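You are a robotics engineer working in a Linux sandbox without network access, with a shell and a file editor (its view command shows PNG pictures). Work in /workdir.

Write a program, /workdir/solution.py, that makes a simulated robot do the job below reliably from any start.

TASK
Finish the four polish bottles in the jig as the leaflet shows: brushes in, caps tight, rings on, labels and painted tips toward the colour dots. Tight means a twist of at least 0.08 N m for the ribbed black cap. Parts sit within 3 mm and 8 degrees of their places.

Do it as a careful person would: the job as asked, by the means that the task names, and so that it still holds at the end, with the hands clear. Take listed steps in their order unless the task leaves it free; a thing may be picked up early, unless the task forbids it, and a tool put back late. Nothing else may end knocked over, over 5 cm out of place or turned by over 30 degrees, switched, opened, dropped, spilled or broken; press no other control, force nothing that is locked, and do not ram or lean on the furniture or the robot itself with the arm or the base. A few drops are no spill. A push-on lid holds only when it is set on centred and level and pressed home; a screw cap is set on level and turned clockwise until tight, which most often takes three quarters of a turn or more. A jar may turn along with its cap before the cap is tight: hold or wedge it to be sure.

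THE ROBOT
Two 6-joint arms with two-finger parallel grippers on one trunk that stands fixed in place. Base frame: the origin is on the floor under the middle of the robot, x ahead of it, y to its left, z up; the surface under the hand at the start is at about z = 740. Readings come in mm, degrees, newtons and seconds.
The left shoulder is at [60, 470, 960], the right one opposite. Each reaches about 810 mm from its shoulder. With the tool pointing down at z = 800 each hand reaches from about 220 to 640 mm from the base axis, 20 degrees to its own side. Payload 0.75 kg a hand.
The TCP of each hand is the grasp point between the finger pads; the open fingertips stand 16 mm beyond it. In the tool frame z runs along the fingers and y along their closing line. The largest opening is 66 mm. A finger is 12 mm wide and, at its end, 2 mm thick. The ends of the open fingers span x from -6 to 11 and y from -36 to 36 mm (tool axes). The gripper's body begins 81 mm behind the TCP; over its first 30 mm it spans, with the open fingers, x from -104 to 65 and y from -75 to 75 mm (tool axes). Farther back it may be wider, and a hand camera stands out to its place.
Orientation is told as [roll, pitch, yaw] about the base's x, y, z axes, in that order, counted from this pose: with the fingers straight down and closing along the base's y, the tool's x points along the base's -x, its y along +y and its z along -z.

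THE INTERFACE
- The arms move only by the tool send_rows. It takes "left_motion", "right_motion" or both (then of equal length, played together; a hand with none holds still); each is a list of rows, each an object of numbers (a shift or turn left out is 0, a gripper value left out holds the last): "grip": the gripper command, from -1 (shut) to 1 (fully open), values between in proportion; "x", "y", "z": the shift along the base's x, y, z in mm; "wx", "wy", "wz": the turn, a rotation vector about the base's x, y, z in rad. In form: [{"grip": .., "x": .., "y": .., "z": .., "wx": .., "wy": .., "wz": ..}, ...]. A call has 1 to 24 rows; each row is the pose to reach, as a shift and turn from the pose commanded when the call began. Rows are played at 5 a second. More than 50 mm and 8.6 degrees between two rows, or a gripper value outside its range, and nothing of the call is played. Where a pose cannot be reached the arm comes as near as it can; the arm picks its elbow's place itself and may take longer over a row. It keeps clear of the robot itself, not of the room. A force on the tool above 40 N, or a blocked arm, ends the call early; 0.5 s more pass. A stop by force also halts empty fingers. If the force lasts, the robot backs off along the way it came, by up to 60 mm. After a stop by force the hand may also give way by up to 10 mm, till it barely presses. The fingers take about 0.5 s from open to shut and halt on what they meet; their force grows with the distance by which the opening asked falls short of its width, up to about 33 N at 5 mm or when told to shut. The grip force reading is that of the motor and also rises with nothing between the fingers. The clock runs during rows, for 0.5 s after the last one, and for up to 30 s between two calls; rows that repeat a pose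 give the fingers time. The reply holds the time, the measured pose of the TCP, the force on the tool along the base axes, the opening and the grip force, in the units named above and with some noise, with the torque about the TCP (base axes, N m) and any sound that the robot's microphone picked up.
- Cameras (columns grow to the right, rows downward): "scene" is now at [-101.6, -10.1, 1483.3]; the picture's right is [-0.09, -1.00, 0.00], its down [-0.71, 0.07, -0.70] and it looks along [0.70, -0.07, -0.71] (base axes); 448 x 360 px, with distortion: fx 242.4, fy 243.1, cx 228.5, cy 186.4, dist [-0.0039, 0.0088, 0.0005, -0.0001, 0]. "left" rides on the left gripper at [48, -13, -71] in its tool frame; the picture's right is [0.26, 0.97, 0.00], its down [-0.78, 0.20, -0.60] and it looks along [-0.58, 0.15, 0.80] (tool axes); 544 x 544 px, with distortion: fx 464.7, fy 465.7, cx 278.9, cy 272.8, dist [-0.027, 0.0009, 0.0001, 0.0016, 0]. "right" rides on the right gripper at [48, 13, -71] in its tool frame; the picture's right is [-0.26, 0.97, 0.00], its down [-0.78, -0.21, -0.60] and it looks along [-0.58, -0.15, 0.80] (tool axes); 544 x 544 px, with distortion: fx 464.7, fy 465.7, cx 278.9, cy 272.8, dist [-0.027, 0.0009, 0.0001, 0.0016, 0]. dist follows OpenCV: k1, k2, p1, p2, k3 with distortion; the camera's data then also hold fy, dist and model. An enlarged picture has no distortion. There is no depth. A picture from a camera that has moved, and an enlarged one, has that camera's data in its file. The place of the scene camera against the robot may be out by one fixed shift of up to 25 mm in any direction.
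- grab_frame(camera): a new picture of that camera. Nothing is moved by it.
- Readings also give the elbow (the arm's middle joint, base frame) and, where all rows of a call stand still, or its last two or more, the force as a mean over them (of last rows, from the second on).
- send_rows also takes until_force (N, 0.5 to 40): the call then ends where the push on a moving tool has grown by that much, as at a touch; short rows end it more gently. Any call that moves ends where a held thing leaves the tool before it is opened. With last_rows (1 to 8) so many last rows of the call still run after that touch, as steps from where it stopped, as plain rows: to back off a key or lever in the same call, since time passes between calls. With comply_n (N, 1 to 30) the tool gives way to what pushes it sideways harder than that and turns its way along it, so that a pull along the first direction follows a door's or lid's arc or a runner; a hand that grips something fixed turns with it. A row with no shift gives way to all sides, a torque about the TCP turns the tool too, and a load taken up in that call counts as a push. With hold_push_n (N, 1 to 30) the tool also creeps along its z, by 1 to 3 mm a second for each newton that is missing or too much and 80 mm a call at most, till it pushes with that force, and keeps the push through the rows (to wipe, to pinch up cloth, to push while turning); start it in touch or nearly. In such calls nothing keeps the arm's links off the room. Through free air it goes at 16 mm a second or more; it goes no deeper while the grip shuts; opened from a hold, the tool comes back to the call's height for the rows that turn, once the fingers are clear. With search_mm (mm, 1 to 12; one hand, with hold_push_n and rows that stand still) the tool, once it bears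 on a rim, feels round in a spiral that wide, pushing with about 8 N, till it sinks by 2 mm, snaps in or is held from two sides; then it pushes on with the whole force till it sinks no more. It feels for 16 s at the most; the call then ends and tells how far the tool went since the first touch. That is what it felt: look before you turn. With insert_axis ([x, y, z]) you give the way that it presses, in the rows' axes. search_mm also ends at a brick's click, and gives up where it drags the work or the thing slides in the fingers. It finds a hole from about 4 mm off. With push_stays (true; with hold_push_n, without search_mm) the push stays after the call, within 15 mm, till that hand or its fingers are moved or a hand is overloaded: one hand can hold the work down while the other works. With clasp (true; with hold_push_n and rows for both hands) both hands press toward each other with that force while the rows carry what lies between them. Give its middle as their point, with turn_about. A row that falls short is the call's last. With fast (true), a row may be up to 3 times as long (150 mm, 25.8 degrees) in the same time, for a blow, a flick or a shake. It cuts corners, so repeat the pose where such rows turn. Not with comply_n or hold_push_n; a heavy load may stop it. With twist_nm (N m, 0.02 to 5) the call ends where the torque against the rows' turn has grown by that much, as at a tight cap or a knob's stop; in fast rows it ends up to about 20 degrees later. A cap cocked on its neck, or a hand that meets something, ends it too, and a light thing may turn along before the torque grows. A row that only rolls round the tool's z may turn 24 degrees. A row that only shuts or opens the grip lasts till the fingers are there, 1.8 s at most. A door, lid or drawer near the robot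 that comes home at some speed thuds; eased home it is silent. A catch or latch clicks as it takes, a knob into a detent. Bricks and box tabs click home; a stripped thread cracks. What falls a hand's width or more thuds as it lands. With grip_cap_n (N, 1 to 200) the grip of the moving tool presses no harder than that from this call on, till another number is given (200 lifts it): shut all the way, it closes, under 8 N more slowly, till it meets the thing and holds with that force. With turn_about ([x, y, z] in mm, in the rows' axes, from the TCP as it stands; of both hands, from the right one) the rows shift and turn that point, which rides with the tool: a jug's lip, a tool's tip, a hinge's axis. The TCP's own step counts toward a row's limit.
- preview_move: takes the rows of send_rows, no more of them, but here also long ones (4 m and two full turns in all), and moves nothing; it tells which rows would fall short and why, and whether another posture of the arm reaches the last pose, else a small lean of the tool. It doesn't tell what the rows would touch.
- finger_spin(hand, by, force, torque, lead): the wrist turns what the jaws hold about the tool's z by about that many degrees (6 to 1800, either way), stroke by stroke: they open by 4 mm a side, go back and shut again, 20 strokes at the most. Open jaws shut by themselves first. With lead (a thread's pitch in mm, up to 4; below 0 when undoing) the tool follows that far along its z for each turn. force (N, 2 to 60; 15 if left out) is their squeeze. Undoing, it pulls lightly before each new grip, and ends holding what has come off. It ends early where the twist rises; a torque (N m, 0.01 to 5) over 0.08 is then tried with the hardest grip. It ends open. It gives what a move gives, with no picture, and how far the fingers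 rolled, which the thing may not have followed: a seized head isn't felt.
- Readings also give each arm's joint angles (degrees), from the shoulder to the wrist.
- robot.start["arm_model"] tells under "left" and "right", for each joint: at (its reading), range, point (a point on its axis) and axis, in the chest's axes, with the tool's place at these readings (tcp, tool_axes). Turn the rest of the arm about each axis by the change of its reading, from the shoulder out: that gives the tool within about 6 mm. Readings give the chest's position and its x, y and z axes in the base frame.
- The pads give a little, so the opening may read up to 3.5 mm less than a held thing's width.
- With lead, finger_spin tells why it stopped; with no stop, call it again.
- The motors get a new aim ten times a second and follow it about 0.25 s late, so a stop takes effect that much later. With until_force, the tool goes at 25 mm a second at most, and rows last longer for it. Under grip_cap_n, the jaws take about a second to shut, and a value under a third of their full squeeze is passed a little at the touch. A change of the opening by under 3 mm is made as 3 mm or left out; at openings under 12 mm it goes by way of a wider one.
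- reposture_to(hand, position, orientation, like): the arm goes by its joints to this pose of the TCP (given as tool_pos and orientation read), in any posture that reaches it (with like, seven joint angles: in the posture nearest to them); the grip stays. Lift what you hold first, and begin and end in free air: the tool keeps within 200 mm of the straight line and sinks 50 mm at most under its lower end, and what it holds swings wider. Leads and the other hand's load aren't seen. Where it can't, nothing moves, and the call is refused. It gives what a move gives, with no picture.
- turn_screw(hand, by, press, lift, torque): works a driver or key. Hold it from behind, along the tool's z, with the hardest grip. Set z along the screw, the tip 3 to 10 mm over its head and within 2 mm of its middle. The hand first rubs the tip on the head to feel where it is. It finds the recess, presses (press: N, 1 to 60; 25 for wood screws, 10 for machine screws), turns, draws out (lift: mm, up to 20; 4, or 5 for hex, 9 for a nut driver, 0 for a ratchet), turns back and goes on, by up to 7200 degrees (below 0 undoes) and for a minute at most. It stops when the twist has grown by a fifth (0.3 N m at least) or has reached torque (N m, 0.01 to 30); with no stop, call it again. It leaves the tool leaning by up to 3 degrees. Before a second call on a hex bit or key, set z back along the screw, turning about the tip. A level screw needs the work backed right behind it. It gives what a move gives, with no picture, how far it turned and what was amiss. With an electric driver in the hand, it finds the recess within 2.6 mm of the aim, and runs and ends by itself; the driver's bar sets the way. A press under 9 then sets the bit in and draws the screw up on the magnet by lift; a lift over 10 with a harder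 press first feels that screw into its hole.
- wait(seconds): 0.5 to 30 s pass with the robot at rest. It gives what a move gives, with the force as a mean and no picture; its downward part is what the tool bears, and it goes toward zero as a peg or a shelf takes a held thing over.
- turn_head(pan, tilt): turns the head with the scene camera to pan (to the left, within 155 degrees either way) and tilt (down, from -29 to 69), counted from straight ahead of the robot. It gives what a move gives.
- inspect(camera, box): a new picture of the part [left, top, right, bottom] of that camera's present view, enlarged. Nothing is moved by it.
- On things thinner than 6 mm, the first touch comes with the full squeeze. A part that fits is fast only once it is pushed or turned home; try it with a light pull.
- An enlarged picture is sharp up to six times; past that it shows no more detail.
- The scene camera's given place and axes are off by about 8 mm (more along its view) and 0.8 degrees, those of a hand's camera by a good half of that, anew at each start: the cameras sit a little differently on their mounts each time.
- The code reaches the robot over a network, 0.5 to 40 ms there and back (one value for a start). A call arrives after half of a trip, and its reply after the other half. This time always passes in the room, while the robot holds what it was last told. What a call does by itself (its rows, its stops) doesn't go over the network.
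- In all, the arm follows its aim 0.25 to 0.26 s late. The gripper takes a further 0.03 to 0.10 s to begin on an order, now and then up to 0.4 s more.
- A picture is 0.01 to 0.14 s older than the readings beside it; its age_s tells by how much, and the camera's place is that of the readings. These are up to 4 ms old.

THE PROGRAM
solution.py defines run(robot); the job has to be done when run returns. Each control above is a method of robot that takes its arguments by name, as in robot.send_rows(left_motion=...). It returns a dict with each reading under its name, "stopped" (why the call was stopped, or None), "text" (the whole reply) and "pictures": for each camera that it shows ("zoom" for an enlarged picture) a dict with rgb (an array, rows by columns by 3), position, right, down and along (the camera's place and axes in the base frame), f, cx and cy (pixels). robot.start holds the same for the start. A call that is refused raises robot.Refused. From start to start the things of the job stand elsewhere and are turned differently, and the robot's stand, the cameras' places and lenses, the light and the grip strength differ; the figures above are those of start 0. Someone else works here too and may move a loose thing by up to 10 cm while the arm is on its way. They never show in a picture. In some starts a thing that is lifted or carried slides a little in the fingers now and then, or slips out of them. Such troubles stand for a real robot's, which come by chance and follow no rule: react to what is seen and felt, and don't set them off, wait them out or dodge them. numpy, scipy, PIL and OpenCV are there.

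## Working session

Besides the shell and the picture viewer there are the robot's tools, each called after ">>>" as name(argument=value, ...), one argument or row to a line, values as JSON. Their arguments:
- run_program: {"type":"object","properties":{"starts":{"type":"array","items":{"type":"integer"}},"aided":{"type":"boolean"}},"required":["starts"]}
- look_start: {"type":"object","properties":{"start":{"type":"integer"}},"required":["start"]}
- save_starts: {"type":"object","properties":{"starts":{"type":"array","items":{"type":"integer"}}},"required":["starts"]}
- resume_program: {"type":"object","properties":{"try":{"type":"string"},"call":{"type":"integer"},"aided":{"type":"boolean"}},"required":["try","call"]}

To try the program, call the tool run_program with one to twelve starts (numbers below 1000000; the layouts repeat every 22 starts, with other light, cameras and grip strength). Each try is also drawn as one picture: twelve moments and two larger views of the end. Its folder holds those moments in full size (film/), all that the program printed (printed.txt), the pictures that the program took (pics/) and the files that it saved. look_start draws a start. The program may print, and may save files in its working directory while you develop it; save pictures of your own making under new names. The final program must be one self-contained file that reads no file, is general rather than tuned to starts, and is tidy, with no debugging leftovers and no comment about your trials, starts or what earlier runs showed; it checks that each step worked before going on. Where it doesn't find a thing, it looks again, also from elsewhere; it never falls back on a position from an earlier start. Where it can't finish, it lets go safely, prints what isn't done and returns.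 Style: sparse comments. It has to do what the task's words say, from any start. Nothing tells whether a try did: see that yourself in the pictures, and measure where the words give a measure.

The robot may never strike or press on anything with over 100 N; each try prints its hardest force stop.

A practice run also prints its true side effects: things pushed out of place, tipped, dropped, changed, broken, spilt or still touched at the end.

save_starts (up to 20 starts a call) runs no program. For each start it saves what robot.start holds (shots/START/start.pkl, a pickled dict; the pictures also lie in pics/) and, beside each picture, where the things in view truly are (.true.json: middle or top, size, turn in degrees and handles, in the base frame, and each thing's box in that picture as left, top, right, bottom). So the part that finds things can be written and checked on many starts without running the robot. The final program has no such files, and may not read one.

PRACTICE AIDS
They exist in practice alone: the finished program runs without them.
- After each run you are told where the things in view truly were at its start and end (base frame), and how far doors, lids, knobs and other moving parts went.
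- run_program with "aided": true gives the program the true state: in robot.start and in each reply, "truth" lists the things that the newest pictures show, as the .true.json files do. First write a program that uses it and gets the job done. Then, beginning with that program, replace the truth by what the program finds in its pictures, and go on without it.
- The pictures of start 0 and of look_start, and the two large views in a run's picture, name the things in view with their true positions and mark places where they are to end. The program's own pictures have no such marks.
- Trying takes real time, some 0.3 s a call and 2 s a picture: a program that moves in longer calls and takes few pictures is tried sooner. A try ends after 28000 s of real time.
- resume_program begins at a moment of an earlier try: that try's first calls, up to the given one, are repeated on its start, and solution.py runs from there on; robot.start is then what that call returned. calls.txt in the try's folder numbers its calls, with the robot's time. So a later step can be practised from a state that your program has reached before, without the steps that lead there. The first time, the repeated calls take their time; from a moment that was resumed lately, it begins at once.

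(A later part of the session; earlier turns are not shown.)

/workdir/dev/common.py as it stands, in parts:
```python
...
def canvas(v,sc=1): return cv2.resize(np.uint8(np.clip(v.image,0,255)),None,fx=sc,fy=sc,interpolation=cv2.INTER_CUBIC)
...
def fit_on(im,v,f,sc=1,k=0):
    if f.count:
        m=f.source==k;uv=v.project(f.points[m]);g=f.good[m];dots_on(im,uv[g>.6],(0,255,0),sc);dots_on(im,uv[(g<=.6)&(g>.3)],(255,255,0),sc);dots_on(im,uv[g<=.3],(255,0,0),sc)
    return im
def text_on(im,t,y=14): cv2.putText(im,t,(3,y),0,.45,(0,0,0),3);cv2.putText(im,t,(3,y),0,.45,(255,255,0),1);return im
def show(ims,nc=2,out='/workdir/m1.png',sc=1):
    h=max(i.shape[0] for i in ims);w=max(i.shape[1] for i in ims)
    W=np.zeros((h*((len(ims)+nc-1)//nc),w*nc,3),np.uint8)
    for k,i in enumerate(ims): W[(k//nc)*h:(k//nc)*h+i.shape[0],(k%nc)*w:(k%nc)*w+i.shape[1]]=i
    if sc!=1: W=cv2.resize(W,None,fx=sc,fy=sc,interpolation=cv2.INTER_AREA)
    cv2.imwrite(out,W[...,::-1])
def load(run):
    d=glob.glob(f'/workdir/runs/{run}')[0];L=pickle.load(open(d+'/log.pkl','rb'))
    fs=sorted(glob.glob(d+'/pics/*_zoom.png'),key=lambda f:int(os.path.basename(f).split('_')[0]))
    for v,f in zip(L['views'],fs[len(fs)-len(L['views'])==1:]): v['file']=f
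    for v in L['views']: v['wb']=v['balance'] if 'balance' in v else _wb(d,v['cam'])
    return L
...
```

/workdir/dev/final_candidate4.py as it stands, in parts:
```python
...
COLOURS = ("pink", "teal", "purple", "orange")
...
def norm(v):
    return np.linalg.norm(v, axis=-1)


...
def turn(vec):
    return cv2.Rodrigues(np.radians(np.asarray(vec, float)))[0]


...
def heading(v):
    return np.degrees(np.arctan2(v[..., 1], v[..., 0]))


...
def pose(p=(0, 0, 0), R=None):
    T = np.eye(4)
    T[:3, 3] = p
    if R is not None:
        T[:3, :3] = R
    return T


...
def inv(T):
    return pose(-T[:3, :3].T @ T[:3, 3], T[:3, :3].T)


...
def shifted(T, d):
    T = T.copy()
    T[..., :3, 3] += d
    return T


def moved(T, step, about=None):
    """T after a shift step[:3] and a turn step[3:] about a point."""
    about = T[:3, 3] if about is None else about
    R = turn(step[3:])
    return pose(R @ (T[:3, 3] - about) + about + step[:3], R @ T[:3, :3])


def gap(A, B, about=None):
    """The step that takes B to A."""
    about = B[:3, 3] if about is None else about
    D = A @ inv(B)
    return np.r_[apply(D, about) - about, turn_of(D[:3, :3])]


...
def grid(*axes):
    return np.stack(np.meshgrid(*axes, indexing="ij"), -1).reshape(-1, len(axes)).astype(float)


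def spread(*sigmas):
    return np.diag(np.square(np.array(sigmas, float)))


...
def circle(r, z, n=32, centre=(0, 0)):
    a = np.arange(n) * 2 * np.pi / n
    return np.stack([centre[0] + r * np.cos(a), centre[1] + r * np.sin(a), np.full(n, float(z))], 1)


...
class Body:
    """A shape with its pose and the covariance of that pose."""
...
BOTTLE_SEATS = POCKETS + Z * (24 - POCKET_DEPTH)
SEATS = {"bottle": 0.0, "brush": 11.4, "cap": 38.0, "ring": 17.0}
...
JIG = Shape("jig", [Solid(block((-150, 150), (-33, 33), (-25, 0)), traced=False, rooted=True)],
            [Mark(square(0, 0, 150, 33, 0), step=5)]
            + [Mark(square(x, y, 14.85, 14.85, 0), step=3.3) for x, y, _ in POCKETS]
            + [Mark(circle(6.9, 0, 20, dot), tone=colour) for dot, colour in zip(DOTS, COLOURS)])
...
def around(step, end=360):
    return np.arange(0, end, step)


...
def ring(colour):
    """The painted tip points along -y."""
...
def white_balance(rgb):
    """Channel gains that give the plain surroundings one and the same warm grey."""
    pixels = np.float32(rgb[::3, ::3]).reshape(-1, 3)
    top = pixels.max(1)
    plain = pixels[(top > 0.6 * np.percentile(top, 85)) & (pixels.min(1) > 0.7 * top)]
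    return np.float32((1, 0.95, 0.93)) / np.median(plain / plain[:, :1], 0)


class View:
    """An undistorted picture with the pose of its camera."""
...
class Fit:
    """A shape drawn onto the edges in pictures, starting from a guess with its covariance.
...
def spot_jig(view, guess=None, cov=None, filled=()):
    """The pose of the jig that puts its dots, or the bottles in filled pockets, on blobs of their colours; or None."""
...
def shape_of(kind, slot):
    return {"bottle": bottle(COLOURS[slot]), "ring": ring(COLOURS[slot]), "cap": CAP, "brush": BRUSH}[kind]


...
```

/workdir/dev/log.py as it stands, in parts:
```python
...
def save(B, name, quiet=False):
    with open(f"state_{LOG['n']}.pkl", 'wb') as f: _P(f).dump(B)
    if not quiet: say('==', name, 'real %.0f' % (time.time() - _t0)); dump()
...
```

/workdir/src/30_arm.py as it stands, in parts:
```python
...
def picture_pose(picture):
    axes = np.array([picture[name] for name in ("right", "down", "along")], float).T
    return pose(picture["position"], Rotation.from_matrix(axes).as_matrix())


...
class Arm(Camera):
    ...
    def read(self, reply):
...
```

View /workdir/m1.png

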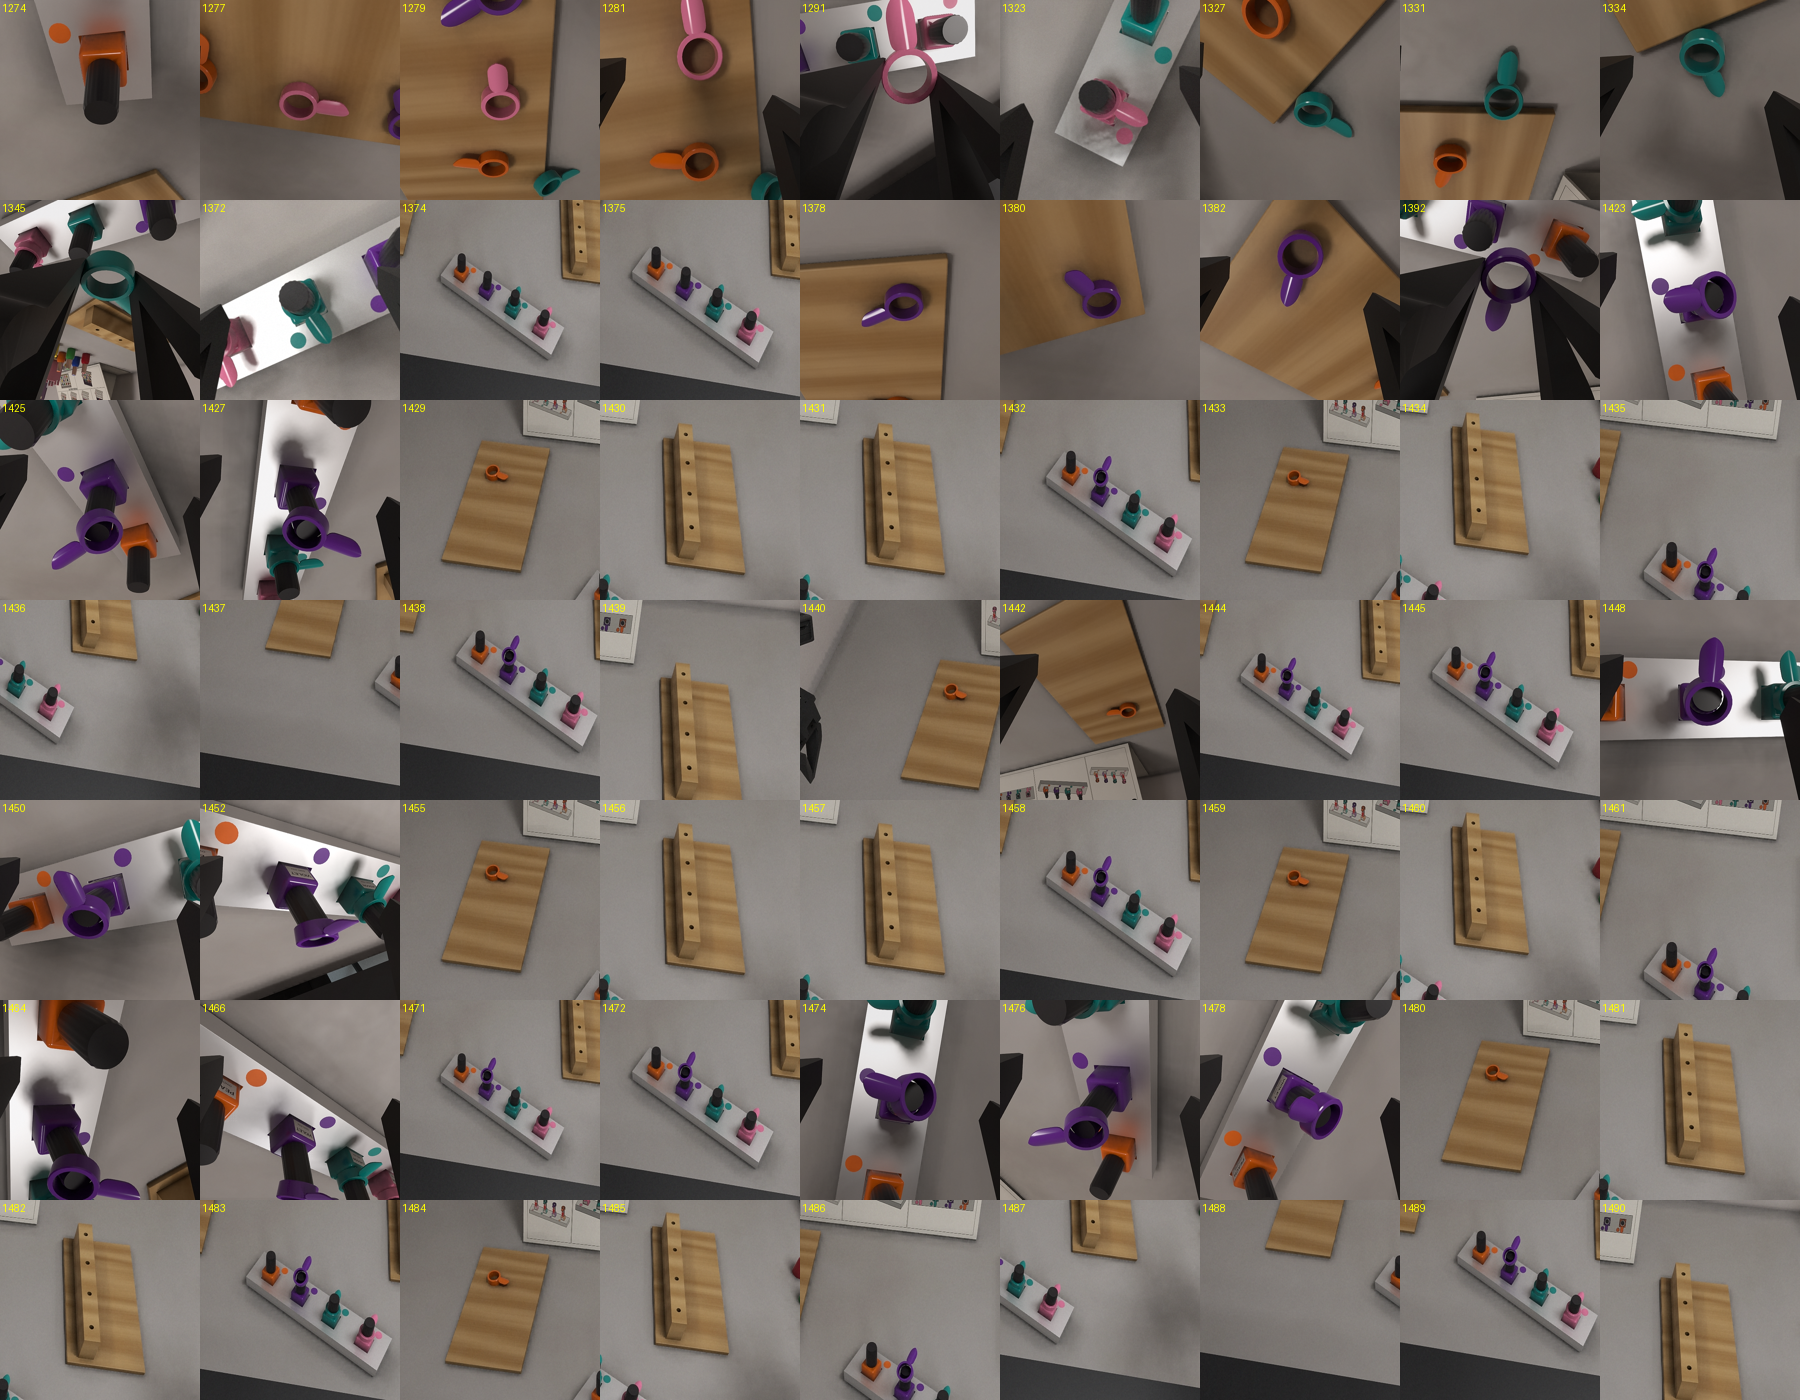

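```bash
cd /workdir && cat build.py; echo ------; cat dev/hung.py; echo ------; cat dev/hungrun.py; echo ------; cat dev/resume.txt; echo -----; cat dev/common.py; echo -----; cat dev/log.py | head -80; echo ----; cat dev/trace.py | head -60
```

```text
import sys,glob,os
src=''.join(open(f).read() for f in sorted(glob.glob('/workdir/src/[0-9]*.py')))
if sys.argv[1:]: src=src.replace('        self.poses = [moved(self.T, slip) for slip in slips]\n','        self.poses = [moved(self.T, slip) for slip in slips]\n        self.points, self.source, self.good = points, source, good\n')
for extra in sys.argv[1:]: src+='\n\n'+open('/workdir/dev/'+extra+'.py').read()
open('/workdir/solution.py','w').write(src)
compile(src,'solution.py','exec');print(len(src.splitlines()),'lines')
------
exec(open('/workdir/dev/common.py').read())
d='/workdir/runs/054_start2032/pics/'
wb={c:white_balance(cv2.imread(d+f'000_{c}.png')[...,::-1]) for c in('left','right')}
JT=flat(367,14,JIG_TOP,-70)
def see(n):
    j=json.load(open(d+f'{n}_zoom.json')); T=picture_pose(j)
    return View(cv2.imread(d+f'{n}_zoom.png')[...,::-1]*wb['left'],j['f'],(j['cx'],j['cy']),T,[],1.5)
ims=[]
for n,slot in ((1337,1),(1339,1),(1342,1),(1389,1),(1391,1),(1393,1),(1448,2),(1492,3),(1532,0),(1537,3)):
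    v=see(n); cov=spread(15,15,8,3,3,4)
    stack=lambda T:[Body(shape_of(k,s),T@pose(BOTTLE_SEATS[s]+Z*(SEATS[k]-8*(k=='cap')))) for k in('bottle','cap') for s in range(4)]
    jf=max((Fit([v],JIG,JT,cov,stack(JT),r,shifted(JT,(x,y,z))) for r in(8,) for x,y,z in grid((-15,0,15),(-15,0,15),(-10,0,10))),key=lambda f:f.evidence if f.count else -1)
    goal=jf.T@pose(BOTTLE_SEATS[slot]+Z*17); others=stack(jf.T)+[Body(JIG,jf.T)]; sh=ring(COLOURS[slot]); c=spread(1,1,3,3,3,12)
    t=time.time(); row=[]
    for h in (0,9,18,27):
        f=max((Fit([v],sh,goal@pose(Z*h,turn(Z*s)),c,others,3) for s in around(12)),key=lambda f:f.evidence)
        row.append(f'h{h}: {f.score:.2f} n{f.count} ev{f.evidence:.0f} z{gap(f.T,goal)[2]:.1f} t{norm(gap(f.T,goal)[3:5]):.0f} y{gap(f.T,goal)[5]:.0f}')
    print(n,f'jig {jf.score:.2f}',' | '.join(row),f'{time.time()-t:.1f}s')
------
def restore(robot):
    start = dict(robot.start)
    start['pictures'] = {c: robot.grab_frame(camera=c)['pictures'][c] for c in ('scene', 'left', 'right')}
    robot.start = start
    B = _Job(robot)
    B.jig = Body(JIG, flat(367, 14, JIG_TOP, -70))
    for kind, slot in [(k, s) for k in STEPS[:3] for s in range(4)] + [('ring', 1)]:
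        p = Part(shape_of(kind, slot), np.eye(4))
        p.slot, p.done, p.oriented = slot, kind != 'ring', True
        p.seat = pose(BOTTLE_SEATS[slot] + Z * (SEATS[kind] - 8 * (kind == 'cap')))
        B.parts.append(p)
    B.put_jig(B.jig.T)
    B.find_jig((367, 14))
    for arm in B.arms: B.calibrate(arm, 4)
    B.survey()
    return B
------
061_start2112 1312 2022
061_start2115 1315 1973
061_start2117 1359 2096
061_start2120 1377 2111
061_start2122 1313 2008
061_start2125 1413 2187
061_start2128 1275 1914
061_start2130 1342 2106
-----
import sys,glob,pickle,json,os,time
sys.path.insert(0,'/workdir/dev')
def source(upto=89):
    return ''.join(open(f).read() for f in sorted(glob.glob('/workdir/src/[0-9]*.py')) if int(os.path.basename(f)[:2])<=upto)
for _f in sorted(glob.glob('/workdir/src/[0-9]*.py')):
    if int(os.path.basename(_f)[:2])<=89: exec(compile(open(_f).read().replace('self.poses = [moved(self.T, slip) for slip in slips]','self.poses = [moved(self.T, slip) for slip in slips]; self.points, self.source, self.good = points, source, good'),_f,'exec'))
np.set_printoptions(precision=2,suppress=True,linewidth=200)
def canvas(v,sc=1): return cv2.resize(np.uint8(np.clip(v.image,0,255)),None,fx=sc,fy=sc,interpolation=cv2.INTER_CUBIC)
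def dots_on(im,uv,col=(255,0,0),sc=1,r=1.0):
    for p in uv:
        if np.all(np.abs(p)<5000): cv2.circle(im,(int(((p[0]+.5)*sc-.5)*16),int(((p[1]+.5)*sc-.5)*16)),int(16*r),col,-1,cv2.LINE_AA,4)
    return im
def fit_on(im,v,f,sc=1,k=0):
    if f.count:
        m=f.source==k;uv=v.project(f.points[m]);g=f.good[m];dots_on(im,uv[g>.6],(0,255,0),sc);dots_on(im,uv[(g<=.6)&(g>.3)],(255,255,0),sc);dots_on(im,uv[g<=.3],(255,0,0),sc)
    return im
def text_on(im,t,y=14): cv2.putText(im,t,(3,y),0,.45,(0,0,0),3);cv2.putText(im,t,(3,y),0,.45,(255,255,0),1);return im
def show(ims,nc=2,out='/workdir/m1.png',sc=1):
    h=max(i.shape[0] for i in ims);w=max(i.shape[1] for i in ims)
    W=np.zeros((h*((len(ims)+nc-1)//nc),w*nc,3),np.uint8)
    for k,i in enumerate(ims): W[(k//nc)*h:(k//nc)*h+i.shape[0],(k%nc)*w:(k%nc)*w+i.shape[1]]=i
    if sc!=1: W=cv2.resize(W,None,fx=sc,fy=sc,interpolation=cv2.INTER_AREA)
    cv2.imwrite(out,W[...,::-1])
def load(run):
    d=glob.glob(f'/workdir/runs/{run}')[0];L=pickle.load(open(d+'/log.pkl','rb'))
    fs=sorted(glob.glob(d+'/pics/*_zoom.png'),key=lambda f:int(os.path.basename(f).split('_')[0]))
    for v,f in zip(L['views'],fs[len(fs)-len(L['views'])==1:]): v['file']=f
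    for v in L['views']: v['wb']=v['balance'] if 'balance' in v else _wb(d,v['cam'])
    return L
import functools
@functools.cache
def _wb(d,cam): return white_balance(cv2.imread(f'{d}/pics/000_{cam}.png')[...,::-1])
def view_of(v):
    w=View(cv2.imread(v['file'])[...,::-1]*v['wb'],v['f'],v['c'],v['T'],[Body(fingers(v['opening']),v['tool'])] if v['cam']!='scene' else [],4 if v['cam']=='scene' else 1.5);w.meta=v;return w

def state(run,n):
    class U(pickle.Unpickler):
        def persistent_load(s,k): return None if k in('robot','none') else globals()[k]
    return U(open(glob.glob(f'/workdir/runs/{run}')[0]+f'/state_{n}.pkl','rb')).load()
def replay(L,i,sc=1):
    """The picture with the edge points of all the fits that were made first on it."""
    v=L['views'][i];w=view_of(v);im=canvas(w,sc);t=[]
    for name,uv,g,score in v.get('fits',[]):
        dots_on(im,uv[g>.6],(0,255,0),sc);dots_on(im,uv[(g<=.6)&(g>.3)],(255,255,0),sc);dots_on(im,uv[g<=.3],(255,0,0),sc);t.append(f'{name[:4]} {score:.2f}')
    return text_on(im,f"{i} {v['tag']} "+' '.join(t))
def relocate(B,L,part,ids):
    """Runs locate on logged pictures."""
    it=iter(ids)
    def watch(*a,**k):
        try: return view_of(L['views'][next(it)])
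        except StopIteration: return view_of(L['views'][ids[-1]])
    B.watch=watch
    d=detect
    def det(*a,**k):
        f=d(*a,**k); print('   detect',f and round(f.score,2),f and np.round(f.scores,2)); return f
    globals()['detect']=det
    try: B.locate(part)
    except Trouble as t: print(t)
    finally: globals()['detect']=d
    print(part.colour,part.kind,part.at,'tilt %.0f'%angle(part.T[:3,2],Z),part.oriented)
def refix(B):
    B.fixtures=[STAND]; B.find_board=lambda s,side:B.boards[side<0]; B.head.look=lambda *a:None
    g=globals(); r=g['racked_brushes']; keep=list(B.parts); g['racked_brushes']=lambda *a:[]
    B.find_boards(); g['racked_brushes']=r; B.parts=keep
def told(B,m,part): return f'{m.arm.name} final {m.final} cost {m.cost:.1f} w {m.width} open {m.opening:.0f} tilt {angle((part.T@m.reach)[:3,2],-Z):.0f}/{angle((m.target@m.grasp)[:3,2],-Z):.0f} q {m.arm.joints(part.T@m.reach)} {m.arm.joints(m.target@m.grasp)}'
-----
import pickle, time, traceback, json, sys
np.set_printoptions(precision=2, suppress=True, linewidth=200)
LOG = dict(views=[], truth={}, n=0, t=0)
_out = open('log.txt', 'w')
_t0 = time.time()
def say(*a):
    print(f"[{LOG['n']} {LOG['t']:.0f}s v{len(LOG['views'])}]", *a, file=_out); _out.flush()
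class Proxy:
    def __init__(s, robot):
        s.robot = robot; s.start = robot.start; s.Refused = robot.Refused; s.note(robot.start)
    def note(s, r):
        LOG['t'] = r.get('t', LOG['t'])
        if 'truth' in r: LOG['last'] = r['truth']
    def __getattr__(s, name):
        def call(**k):
            r = getattr(s.robot, name)(**k); LOG['n'] += 1; s.note(r)
            if name == 'send_rows': LOG.setdefault('moves', []).append((LOG['n'], {a: (b[-1] if a.endswith('motion') else b) for a, b in k.items()}, {a: b for a, b in r.items() if a not in ('pictures', 'text', 'truth')}))
            if r.get('stopped'): say('stopped:', r['stopped'])
            for l in r.get('text', '').splitlines():
                if 'sound' in l.lower() or 'hear' in l.lower(): say('text:', l[:200])
            return r
        return call
_look = Camera.look
def look(self, *a, **k):
    v = _look(self, *a, **k); v.n = len(LOG['views'])
    d = dict(n=LOG['n'], cam=self.name, q=self.q, f=v.f, c=v.centre, T=v.T, opening=getattr(self, 'opening', None),
             tool=self.tool() if self.name != 'scene' else None, tag=sys._getframe(1).f_code.co_name, truth=LOG.get('last'), balance=self.balance)
    LOG['views'].append(d)
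    return v
Camera.look = look
def record(view, f):
    if f is not None and f.count and hasattr(view, 'n'):
        m = f.source == 0; LOG['views'][view.n].setdefault('fits', []).append((f.shape.name, np.float32(view.project(f.points[m])), np.float32(f.good[m]), f.score))
_Fit = Fit.__init__
def _fit(self, views, *a, **k):
    _Fit(self, views, *a, **k)
    if sys._getframe(1).f_code.co_name not in ('at_rest', '<listcomp>', 'spot_board', 'fit_from', 'fit_at'): record(views[0], self)
Fit.__init__ = _fit
_detect = detect
def detect(views, *a, **k):
    f = _detect(views, *a, **k); record(views[0], f); return f
class _P(pickle.Pickler):
    def persistent_id(s, o):
        if isinstance(o, Proxy): return 'robot'
        if isinstance(o, (type, Shape)):
            for k, v in globals().items():
                if v is o and k[0] != '_' and (isinstance(o, Shape) or o.__module__ == Body.__module__): return k
        if isinstance(o, View): return 'none'
class _U(pickle.Unpickler):
    def persistent_load(s, k): return s.robot if k == 'robot' else None if k == 'none' else globals()[k]
def save(B, name, quiet=False):
    with open(f"state_{LOG['n']}.pkl", 'wb') as f: _P(f).dump(B)
    if not quiet: say('==', name, 'real %.0f' % (time.time() - _t0)); dump()
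def dump(): pickle.dump(LOG, open('log.pkl', 'wb'))
def restore(robot):
    """Resumes from the checkpoint named in dev/resume.txt if the robot's clock has run."""
    if robot.start['t'] < 1: return None
    run, n, _ = min((l.split() for l in open('/workdir/dev/resume.txt')), key=lambda l: abs(float(l[2]) - robot.start['t']))
    u = _U(open(f'/workdir/runs/{run}/state_{n}.pkl', 'rb')); u.robot = robot; B = u.load(); LOG['n'] = int(n)
    for arm in B.arms: arm.read(robot.start)
    return B
----
def traced(cls, name, show=lambda self, a, k, r: ''):
    f = getattr(cls, name)
    def g(self, *a, **k):
        r = f(self, *a, **k)
        text = show(self, a, k, r)
        if text is not None: say(name, text)
        return r
    setattr(cls, name, g)
def brief(T): return f"({T[0,3]:.1f},{T[1,3]:.1f},{T[2,3]:.1f}) yaw {heading(T[:3,0]):.0f} tilt {angle(T[:3,2],Z):.1f}"
def nm(p): return f"{p.colour[:3]}-{p.kind}"
def truth(name, near=None, within=25):
    return [(t['centre'], t['yaw'], t['tilt']) for t in LOG.get('last', []) if name in t['name'] and (near is None or norm(np.array(t['centre']) - near) < within)]
def true_of(p, within=30): return truth({'cap': 'ribbed', 'brush': 'bottle brush', 'ring': f'{p.colour} swatch', 'bottle': f'{p.colour} bottle'}[p.kind], p.at, within if p.kind in ('cap', 'brush') else 999)
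traced(Bench, 'find_jig', lambda s, a, k, r: brief(s.jig.T) + f' remote {remoteness(state_of(s.jig.T)):.0f} {truth("capping")}')
traced(Bench, 'sight_jig', lambda s, a, k, r: (f'{a[0].camera.name} FAILED' if not r else None if r.score > .7 and norm(gap(r.T, s.jig.T, apply(r.T, POCKETS[2]))[:3]) < 4 else f'{a[0].camera.name} {r.score:.2f} n{r.count} res {gap(r.T,s.jig.T)}'))
traced(Bench, 'find_boards', lambda s, a, k, r: ' | '.join(brief(b.T) for b in s.boards) + f' racked {sum(p.racked for p in s.parts)}')
traced(Bench, 'survey', lambda s, a, k, r: f'missing {[(x.name,x.tone,n) for x,n in s.missing()]}')
traced(Bench, 'search', lambda s, a, k, r: f'missing {[(x.name,x.tone,n) for x,n in s.missing()]}')
traced(Bench, 'locate', lambda s, a, k, r: f'{nm(a[0])} {brief(a[0].T)} views {len(a[0].views)} oriented {a[0].oriented} {true_of(a[0])}')
traced(Bench, 'sight_fingers', lambda s, a, k, r: f'{a[0].name} {a[0].sighted} {a[0].errors[9:]}')
traced(Job, 'pull', lambda s, a, k, r: f'{a[0].name} slot {a[1]} to {a[2]}')
traced(Job, 'plan', lambda s, a, k, r: f'{nm(a[0])} {r.arm.name} final {r.final} cost {r.cost:.1f} w {r.width} open {r.opening:.0f} tilt {angle((a[0].T@r.reach)[:3,2],-Z):.0f}/{angle((r.target@r.grasp)[:3,2],-Z):.0f} to {brief(r.target)}')
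traced(Job, 'twirl')
traced(Job, 'sight_seated', lambda s, a, k, r: None if a[1].kind != 'ring' else f'{r.score:.2f} n{r.count} {np.round(gap(r.T, a[2]), 1)} {r.cov[5, 5]:.1f} slant {angle(a[0].eye - a[1].at, Z):.0f} true {[wrap(t[1] - heading(s.jig.T[:3, 0])).round() for t in true_of(a[1])]}')
traced(Job, 'grasp', lambda s, a, k, r: f'{nm(a[0])} {brief(a[0].T)} opening {a[1].arm.opening} held {gap(a[1].arm.held,inv(a[1].grasp))[:3]}')
_sl = Job.sight_load
def sl(self, arm, view, *a):
    h = arm.held; r = _sl(self, arm, view, *a); record(view, r); d = gap(arm.held, h)
    say('sight_load', (f'{r.score:.2f} n{r.count} {np.round(d,1)}' + ' SLID' * bool(norm(d[:3]) > 4 or norm(d[3:]) > 6) if r else 'NONE'), view.camera.name * (view.camera is not arm))
    if a: say('  load tilt %.1f' % angle((arm.tool() @ arm.held)[:3, 2], Z), (arm.tool() @ arm.held)[:3, 3], truth({'cap': 'ribbed', 'brush': 'bottle brush'}.get(arm.load.kind, arm.load.colour), arm.tool()[:3, 3], 50))
    return r
Job.sight_load = sl
traced(Job, 'lower', lambda s, a, k, r: f'short {r:.1f} miss {np.round(a[0].miss(a[1],a[2]),1)} F {a[0].force}')
traced(Job, 'rock', lambda s, a, k, r: str(r))
traced(Job, 'sight_stack', lambda s, a, k, r: 'FAILED' if r is None else None if norm((inv(s.jig.T)@r)[:3,3]-POCKETS[a[1]]-Z*8) < 2 else f'off jig {(inv(s.jig.T)@r)[:3,3]-POCKETS[a[1]]} yaw {heading((inv(s.jig.T)@r)[:3,0]):.1f}')
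traced(Job, 'confirm', lambda s, a, k, r: f'OK {nm(a[0])} {a[0].slot} {true_of(a[0])} jig {truth("capping")}')
_nudge = Arm.nudge
def nudge(self, step, point=PAD, rows=1):
    T = self.tool(); r = _nudge(self, step, point, rows)
    if LOG.get('fine'): say('   ', sys._getframe(1).f_code.co_name, 'step', step[:3], 'went', gap(self.tool(), T, apply(T, point))[:3], 'push %.1f' % self.push(), 'F', self.force)
    return r
Arm.nudge = nudge
_settle = Arm.settle
def settle(self, T, point=PAD, *a, **k):
    n = LOG['n']; _settle(self, T, point, *a, **k); m = self.miss(T, point)
    if norm(m[:2]) > 1.3 or LOG.get('fine'): say('settle', LOG['n'] - n, np.round(m, 1))
Arm.settle = settle
traced(Job, 'sight_cap', lambda s, a, k, r: f'height {r[1][2,3]-r[0][2]:.1f} lean {angle(r[1][:3,2],Z):.0f} truth {truth("ribbed", r[0]+Z*35)} jig {truth("capping")}')
_screw = Job.screw
def screw(self, arm, at):
    n = LOG['n']; r = _screw(self, arm, at)
    tw = [m[2][arm.name + '_moment'][2] for m in LOG['moves'] if m[0] > n]
    say('screw', '%.2f' % r, 'calls', len(tw), 'idle', tw[:5], 'median %.2f' % np.median(tw), 'last', tw[-9:]); return r
Job.screw = screw
traced(Job, 'stroke', lambda s, a, k, r: f'{r:.2f} q5 {a[0].q[5]:.0f}' if r else None)
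_attempt = Job.attempt
def attempt(self, action, *a):
    try: r = _attempt(self, action, *a)
    except Exception: dump(); say('CRASH', traceback.format_exc()); raise
    if not r: say('TROUBLE', action.__name__, [x for x in a if isinstance(x, (str, int))], self.trouble)
```

```bash
cd /workdir && python3 - <<'E'
import glob,os
d='runs/068_start2237'
ns=sorted(int(os.path.basename(f).split('_')[0]) for f in glob.glob(d+'/pics/*_zoom.png'))
L=[l.split() for l in open(d+'/calls.txt')]
ins=[l for l in L if l[-1]=='inspect']
print(len(ns),len(ins))
for n,l in zip(ns,ins):
    if 1370<n<1430: print(n,l)
E
cat runs/068_start2237/pics/1423_zoom.json; ls runs/068_start2237/pics | grep -v zoom | head; python3 - <<'E'
from PIL import Image
o=Image.new('RGB',(544*3,544*2))
for k,n in enumerate((1392,1423,1425,1427,1452,1478)):
    o.paste(Image.open(f'/workdir/runs/068_start2237/pics/{n}_zoom.png').resize((544,544)),(544*(k%3),544*(k//3)))
o.save('/workdir/m2.png')
E
```

```text
380 380
1372 ['1305', '2025.7', 's', 'inspect']
1374 ['1307', '2031.0', 's', 'inspect']
1375 ['1308', '2031.0', 's', 'inspect']
1378 ['1311', '2035.2', 's', 'inspect']
1380 ['1313', '2039.1', 's', 'inspect']
1382 ['1315', '2045.2', 's', 'inspect']
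1392 ['1325', '2061.4', 's', 'inspect']
1423 ['1355', '2099.9', 's', 'inspect']
1425 ['1357', '2105.0', 's', 'inspect']
1427 ['1359', '2112.2', 's', 'inspect']
1429 ['1361', '2119.1', 's', 'inspect']
{"position": [400.7, 9.7, 972.8], "right": [-0.7877, 0.5884, 0.1825], "down": [0.5984, 0.8012, -0.0002], "along": [-0.1464, 0.1091, -0.9832], "f": 650.2, "cx": 264.0, "cy": 345.0, "age_s": 0.027}000_left.json
000_left.png
000_right.json
000_right.png
000_scene.json
000_scene.png
```

View /workdir/m2.png

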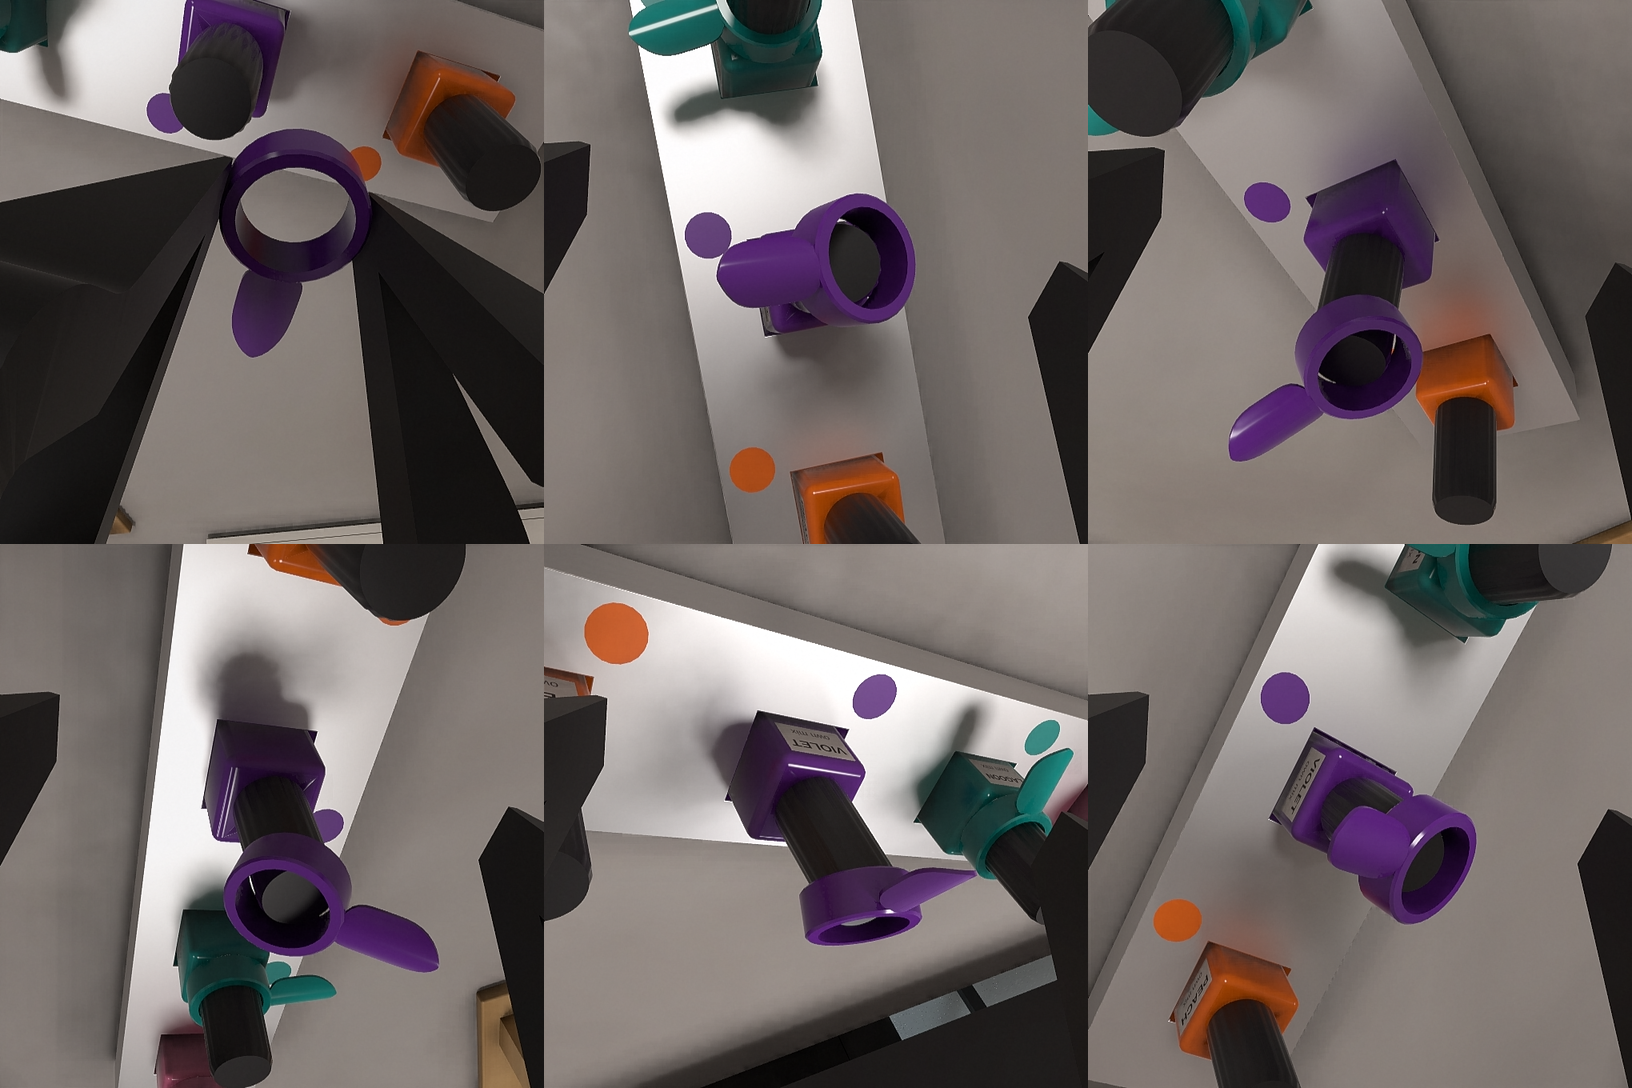

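```bash
cd /workdir && cat > dev/perch.py <<'E'
exec(open('/workdir/dev/common.py').read())
d='/workdir/runs/068_start2237/pics/'
wb={c:white_balance(cv2.imread(d+f'000_{c}.png')[...,::-1]) for c in('left','right','scene')}
def see(n,c='left'):
    j=json.load(open(d+f'{n}_zoom.json')); T=picture_pose(j)
    return View(cv2.imread(d+f'{n}_zoom.png')[...,::-1]*wb[c],j['f'],(j['cx'],j['cy']),T,[],1.5)
JT=spot_jig(see(1375,'scene'),filled=range(4)); print(JT[:3,3],heading(JT[:3,0]))
ims=[]
for n,slot in ((1323,0),(1372,1),(1423,2),(1425,2),(1427,2),(1448,2),(1450,2),(1452,2),(1474,2),(1476,2),(1478,2),(1560,3)):
    v=see(n); cov=spread(15,15,8,3,3,4)
    stack=lambda T:[Body(shape_of(k,s),T@pose(BOTTLE_SEATS[s]+Z*(SEATS[k]-8*(k=='cap')))) for k in('bottle','cap') for s in range(4)]
    jf=max((Fit([v],JIG,JT,cov,stack(JT),r,shifted(JT,(x,y,z))) for r in(8,) for x,y,z in grid(range(-30,31,10),range(-30,31,10),(-12,0,12))),key=lambda f:f.evidence if f.count else -1)
    goal=jf.T@pose(BOTTLE_SEATS[slot]+Z*17); others=stack(jf.T)+[Body(JIG,jf.T)]; sh=ring(COLOURS[slot]); c=spread(1,1,3,3,3,12)
    t=time.time(); row=[]
    def tell(name,f): row.append(f'{name}: {f.score:.2f} n{f.count} ev{f.evidence:.0f} {np.round((inv(goal)@f.T)[:3,3])} t{norm(gap(f.T,goal)[3:5]):.0f} y{gap(f.T,goal)[5]:.0f}')
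    tell('seat',max((Fit([v],sh,goal@pose(Z*0,turn(Z*s)),c,others,3) for s in around(12)),key=lambda f:f.evidence))
    tell('hang',max((Fit([v],sh,goal@pose(Z*h,turn(Z*s)),c,others,3) for h in (9,18,27) for s in around(12)),key=lambda f:f.evidence))
    f=max((Fit([v],sh,goal@moved(pose(Z*35),np.r_[0,0,0,axis],Z*30),c,others,4) for lean in (10,22,34) for axis in circle(lean,0,3+lean//2)),key=lambda f:f.evidence)
    tell('cock',f); ims.append(text_on(fit_on(canvas(v),v,f),str(n)))
    print(n,f'jig {jf.score:.2f}',' | '.join(row),f'{time.time()-t:.1f}s')
show(ims,4,sc=.75)
E
python3 dev/perch.py; sed -n 60,200p dev/trace.py; sed -n 80,200p dev/log.py; cat dev/back.py
```

```text
[358.71 -33.6  765.  ] 63.94021007683285
1323 jig 0.79 seat: 0.91 n30 ev15 [ 0. -1.  0.] t1 y-2 | hang: 0.85 n31 ev14 [ 0. -0.  3.] t2 y-2 | cock: 0.35 n64 ev-3 [ 1. -3. 31.] t35 y-2 1.1s
1372 jig 0.70 seat: 0.90 n29 ev15 [ 0. -1. -2.] t1 y10 | hang: 0.85 n30 ev13 [ 0. -1.  2.] t3 y10 | cock: 0.29 n70 ev-8 [ 2. -1. 31.] t38 y10 1.1s
1423 jig 0.72 seat: 0.20 n28 ev-5 [ 0.  0. -1.] t1 y-30 | hang: 0.43 n66 ev2 [ 0.  1. 30.] t3 y-18 | cock: 0.89 n53 ev26 [ 1.  1. 31.] t24 y0 1.0s
1425 jig 0.68 seat: 0.00 n0 ev-0 [-0. -0. -1.] t2 y48 | hang: 0.38 n87 ev-2 [ 1.  2. 31.] t8 y15 | cock: 0.87 n98 ev46 [ 0.  3. 32.] t27 y-0 1.0s
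1427 jig 0.79 seat: 0.43 n27 ev1 [ 0. -0. -1.] t6 y-96 | hang: 0.37 n84 ev-3 [-1.  2. 31.] t6 y-21 | cock: 0.76 n98 ev35 [ 0.  4. 33.] t27 y0 1.0s
1448 jig 0.66 seat: 0.21 n35 ev-7 [-1. -1.  3.] t1 y-10 | hang: 0.47 n76 ev5 [ 1.  4. 32.] t6 y-6 | cock: 0.89 n70 ev34 [ 1.  4. 32.] t28 y-0 1.0s
1450 jig 0.67 seat: 0.18 n18 ev-4 [-0. -0. -2.] t3 y106 | hang: 0.38 n73 ev-1 [ 0. -1. 29.] t4 y16 | cock: 0.84 n64 ev28 [ 1. -0. 31.] t23 y2 1.0s
1452 jig 0.77 seat: 0.06 n10 ev-3 [-0. -0. -1.] t6 y-146 | hang: 0.04 n19 ev-7 [-0. -1.  8.] t6 y-133 | cock: 0.86 n68 ev31 [ 0.  3. 31.] t25 y-4 0.9s
1474 jig 0.71 seat: 0.32 n30 ev-2 [ 0.  0. -1.] t1 y-24 | hang: 0.43 n65 ev2 [ 1.  1. 31.] t5 y-6 | cock: 0.86 n60 ev28 [ 1.  2. 32.] t25 y-0 1.0s
1476 jig 0.68 seat: 0.00 n0 ev-0 [-0. -0. -1.] t3 y67 | hang: 0.38 n83 ev-1 [ 1.  2. 31.] t6 y19 | cock: 0.89 n101 ev49 [ 0.  4. 32.] t27 y-0 1.0s
1478 jig 0.71 seat: 0.42 n25 ev1 [ 1. -0. -1.] t2 y-163 | hang: 0.18 n22 ev-5 [-0. -1.  5.] t1 y-19 | cock: 0.88 n52 ev25 [ 1.  3. 31.] t27 y-0 1.0s
1560 jig 0.76 seat: 0.91 n30 ev15 [ 0. -2. -1.] t1 y-0 | hang: 0.90 n30 ev15 [ 0. -2.  2.] t3 y-1 | cock: 0.31 n66 ev-6 [-0. -4. 33.] t32 y-0 1.0s
    if not r: say('TROUBLE', action.__name__, [x for x in a if isinstance(x, (str, int))], self.trouble)
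    save(self, f'{action.__name__} {[x for x in a if isinstance(x, (str, int))]}', quiet=r and action.__name__ == 'advance' and not self.finished(*a))
    return r
Job.attempt = attempt
_Job, _run = Job, run
def run(robot):
    global Job
    robot = Proxy(robot); B = restore(robot)
    if B:
        for p in B.parts: p.views = []
        B.prepare = lambda: None
        _init = _Job.__init__
        _Job.__init__ = lambda self, robot: self.__dict__.update({k: v for k, v in B.__dict__.items() if k != 'prepare'})
        _Job.prepare = lambda self: None
    _run(robot); say('END real %.0f cpu %.0f' % (time.time() - _t0, time.process_time())); dump()
def jig_truth():
    t = truth('capping')
    return t[0] if t else None
_push = Job.push
def push(self, arm, side, slant, length, touch):
    shifts = pushed(side, slant, length)
    T0 = self.jig.T
    tools, costs = touches(side); way = [i for i, x in enumerate(tools) if np.allclose(x, touch)][0]
    say('PUSH', arm.name, side, 'shift', shifts[-1] * (1, 1, 57.3), 'cost %.1f' % costs[way], 'tilt %.0f' % angle(touch[:3, 2], -Z), 'from', brief(T0), 'astray %.0f' % astray(state_of(T0), self.home), 'home', self.home * (1, 1, 57.3))
    LOG['pushing'] = True
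    try: _push(self, arm, side, slant, length, touch)
    finally: LOG['pushing'] = False
    say('  expect', brief(self.jig.T))
Job.push = push
_line = Arm.line
def line(self, T, *a, **k):
    r = _line(self, T, *a, **k)
    if LOG.get('pushing'): say('    line miss', np.round(self.miss(T), 1), 'tip', apply(self.tool(), PAD).round(1), 'z %.1f' % apply(self.tool(), finger_points(0))[:, 2].min(), 'F', self.force)
    return r
Arm.line = line
_sj = Bench.sight_jig
def sj(self, view, *a, **k):
    T0 = self.jig.T; r = _sj(self, view, *a, **k)
    if LOG.get('pushing'): say('   hover sight', view.camera.name, r and f'{r.score:.2f} n{r.count} change {np.round(gap(r.T, T0, apply(view.camera.tool() if view.camera.name != "scene" else T0, PAD)), 1)} sd {np.sqrt(np.diag(r.cov)).round(1)}')
    return r
Bench.sight_jig = sj
_rj = Job.return_jig
def rj(self):
    if not LOG.get('rj'):
        LOG['rj'] = True; self.overlook(self.jig.at, 190); say('BEFORE', jig_truth(), [(t[1], t[2]) for t in truth('swatch')], [t[1] for t in truth('square')])
    _rj(self); self.overlook(self.jig.at, 190)
    say('AFTER', jig_truth(), [(t[1], t[2]) for t in truth('swatch')], [t[1] for t in truth('square')], 'astray %.0f' % astray(state_of(self.jig.T), self.home))
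rj.__name__ = 'return_jig'
Job.return_jig = rj
_nudge2 = Arm.nudge
def nudge2(self, step, *a, **k):
    T0 = self.tool(); r = _nudge2(self, step, *a, **k); v = sys._getframe(1).f_locals
    if LOG.get('pushing'): say('    shove', v['count'], 'went %.1f' % norm(gap(self.tool(), T0)[:2]), 'miss', np.round(self.miss(v['T'])[:3], 1), 'force', v['force'].round(1), 'F', self.force)
    return r
Arm.nudge = nudge2
```

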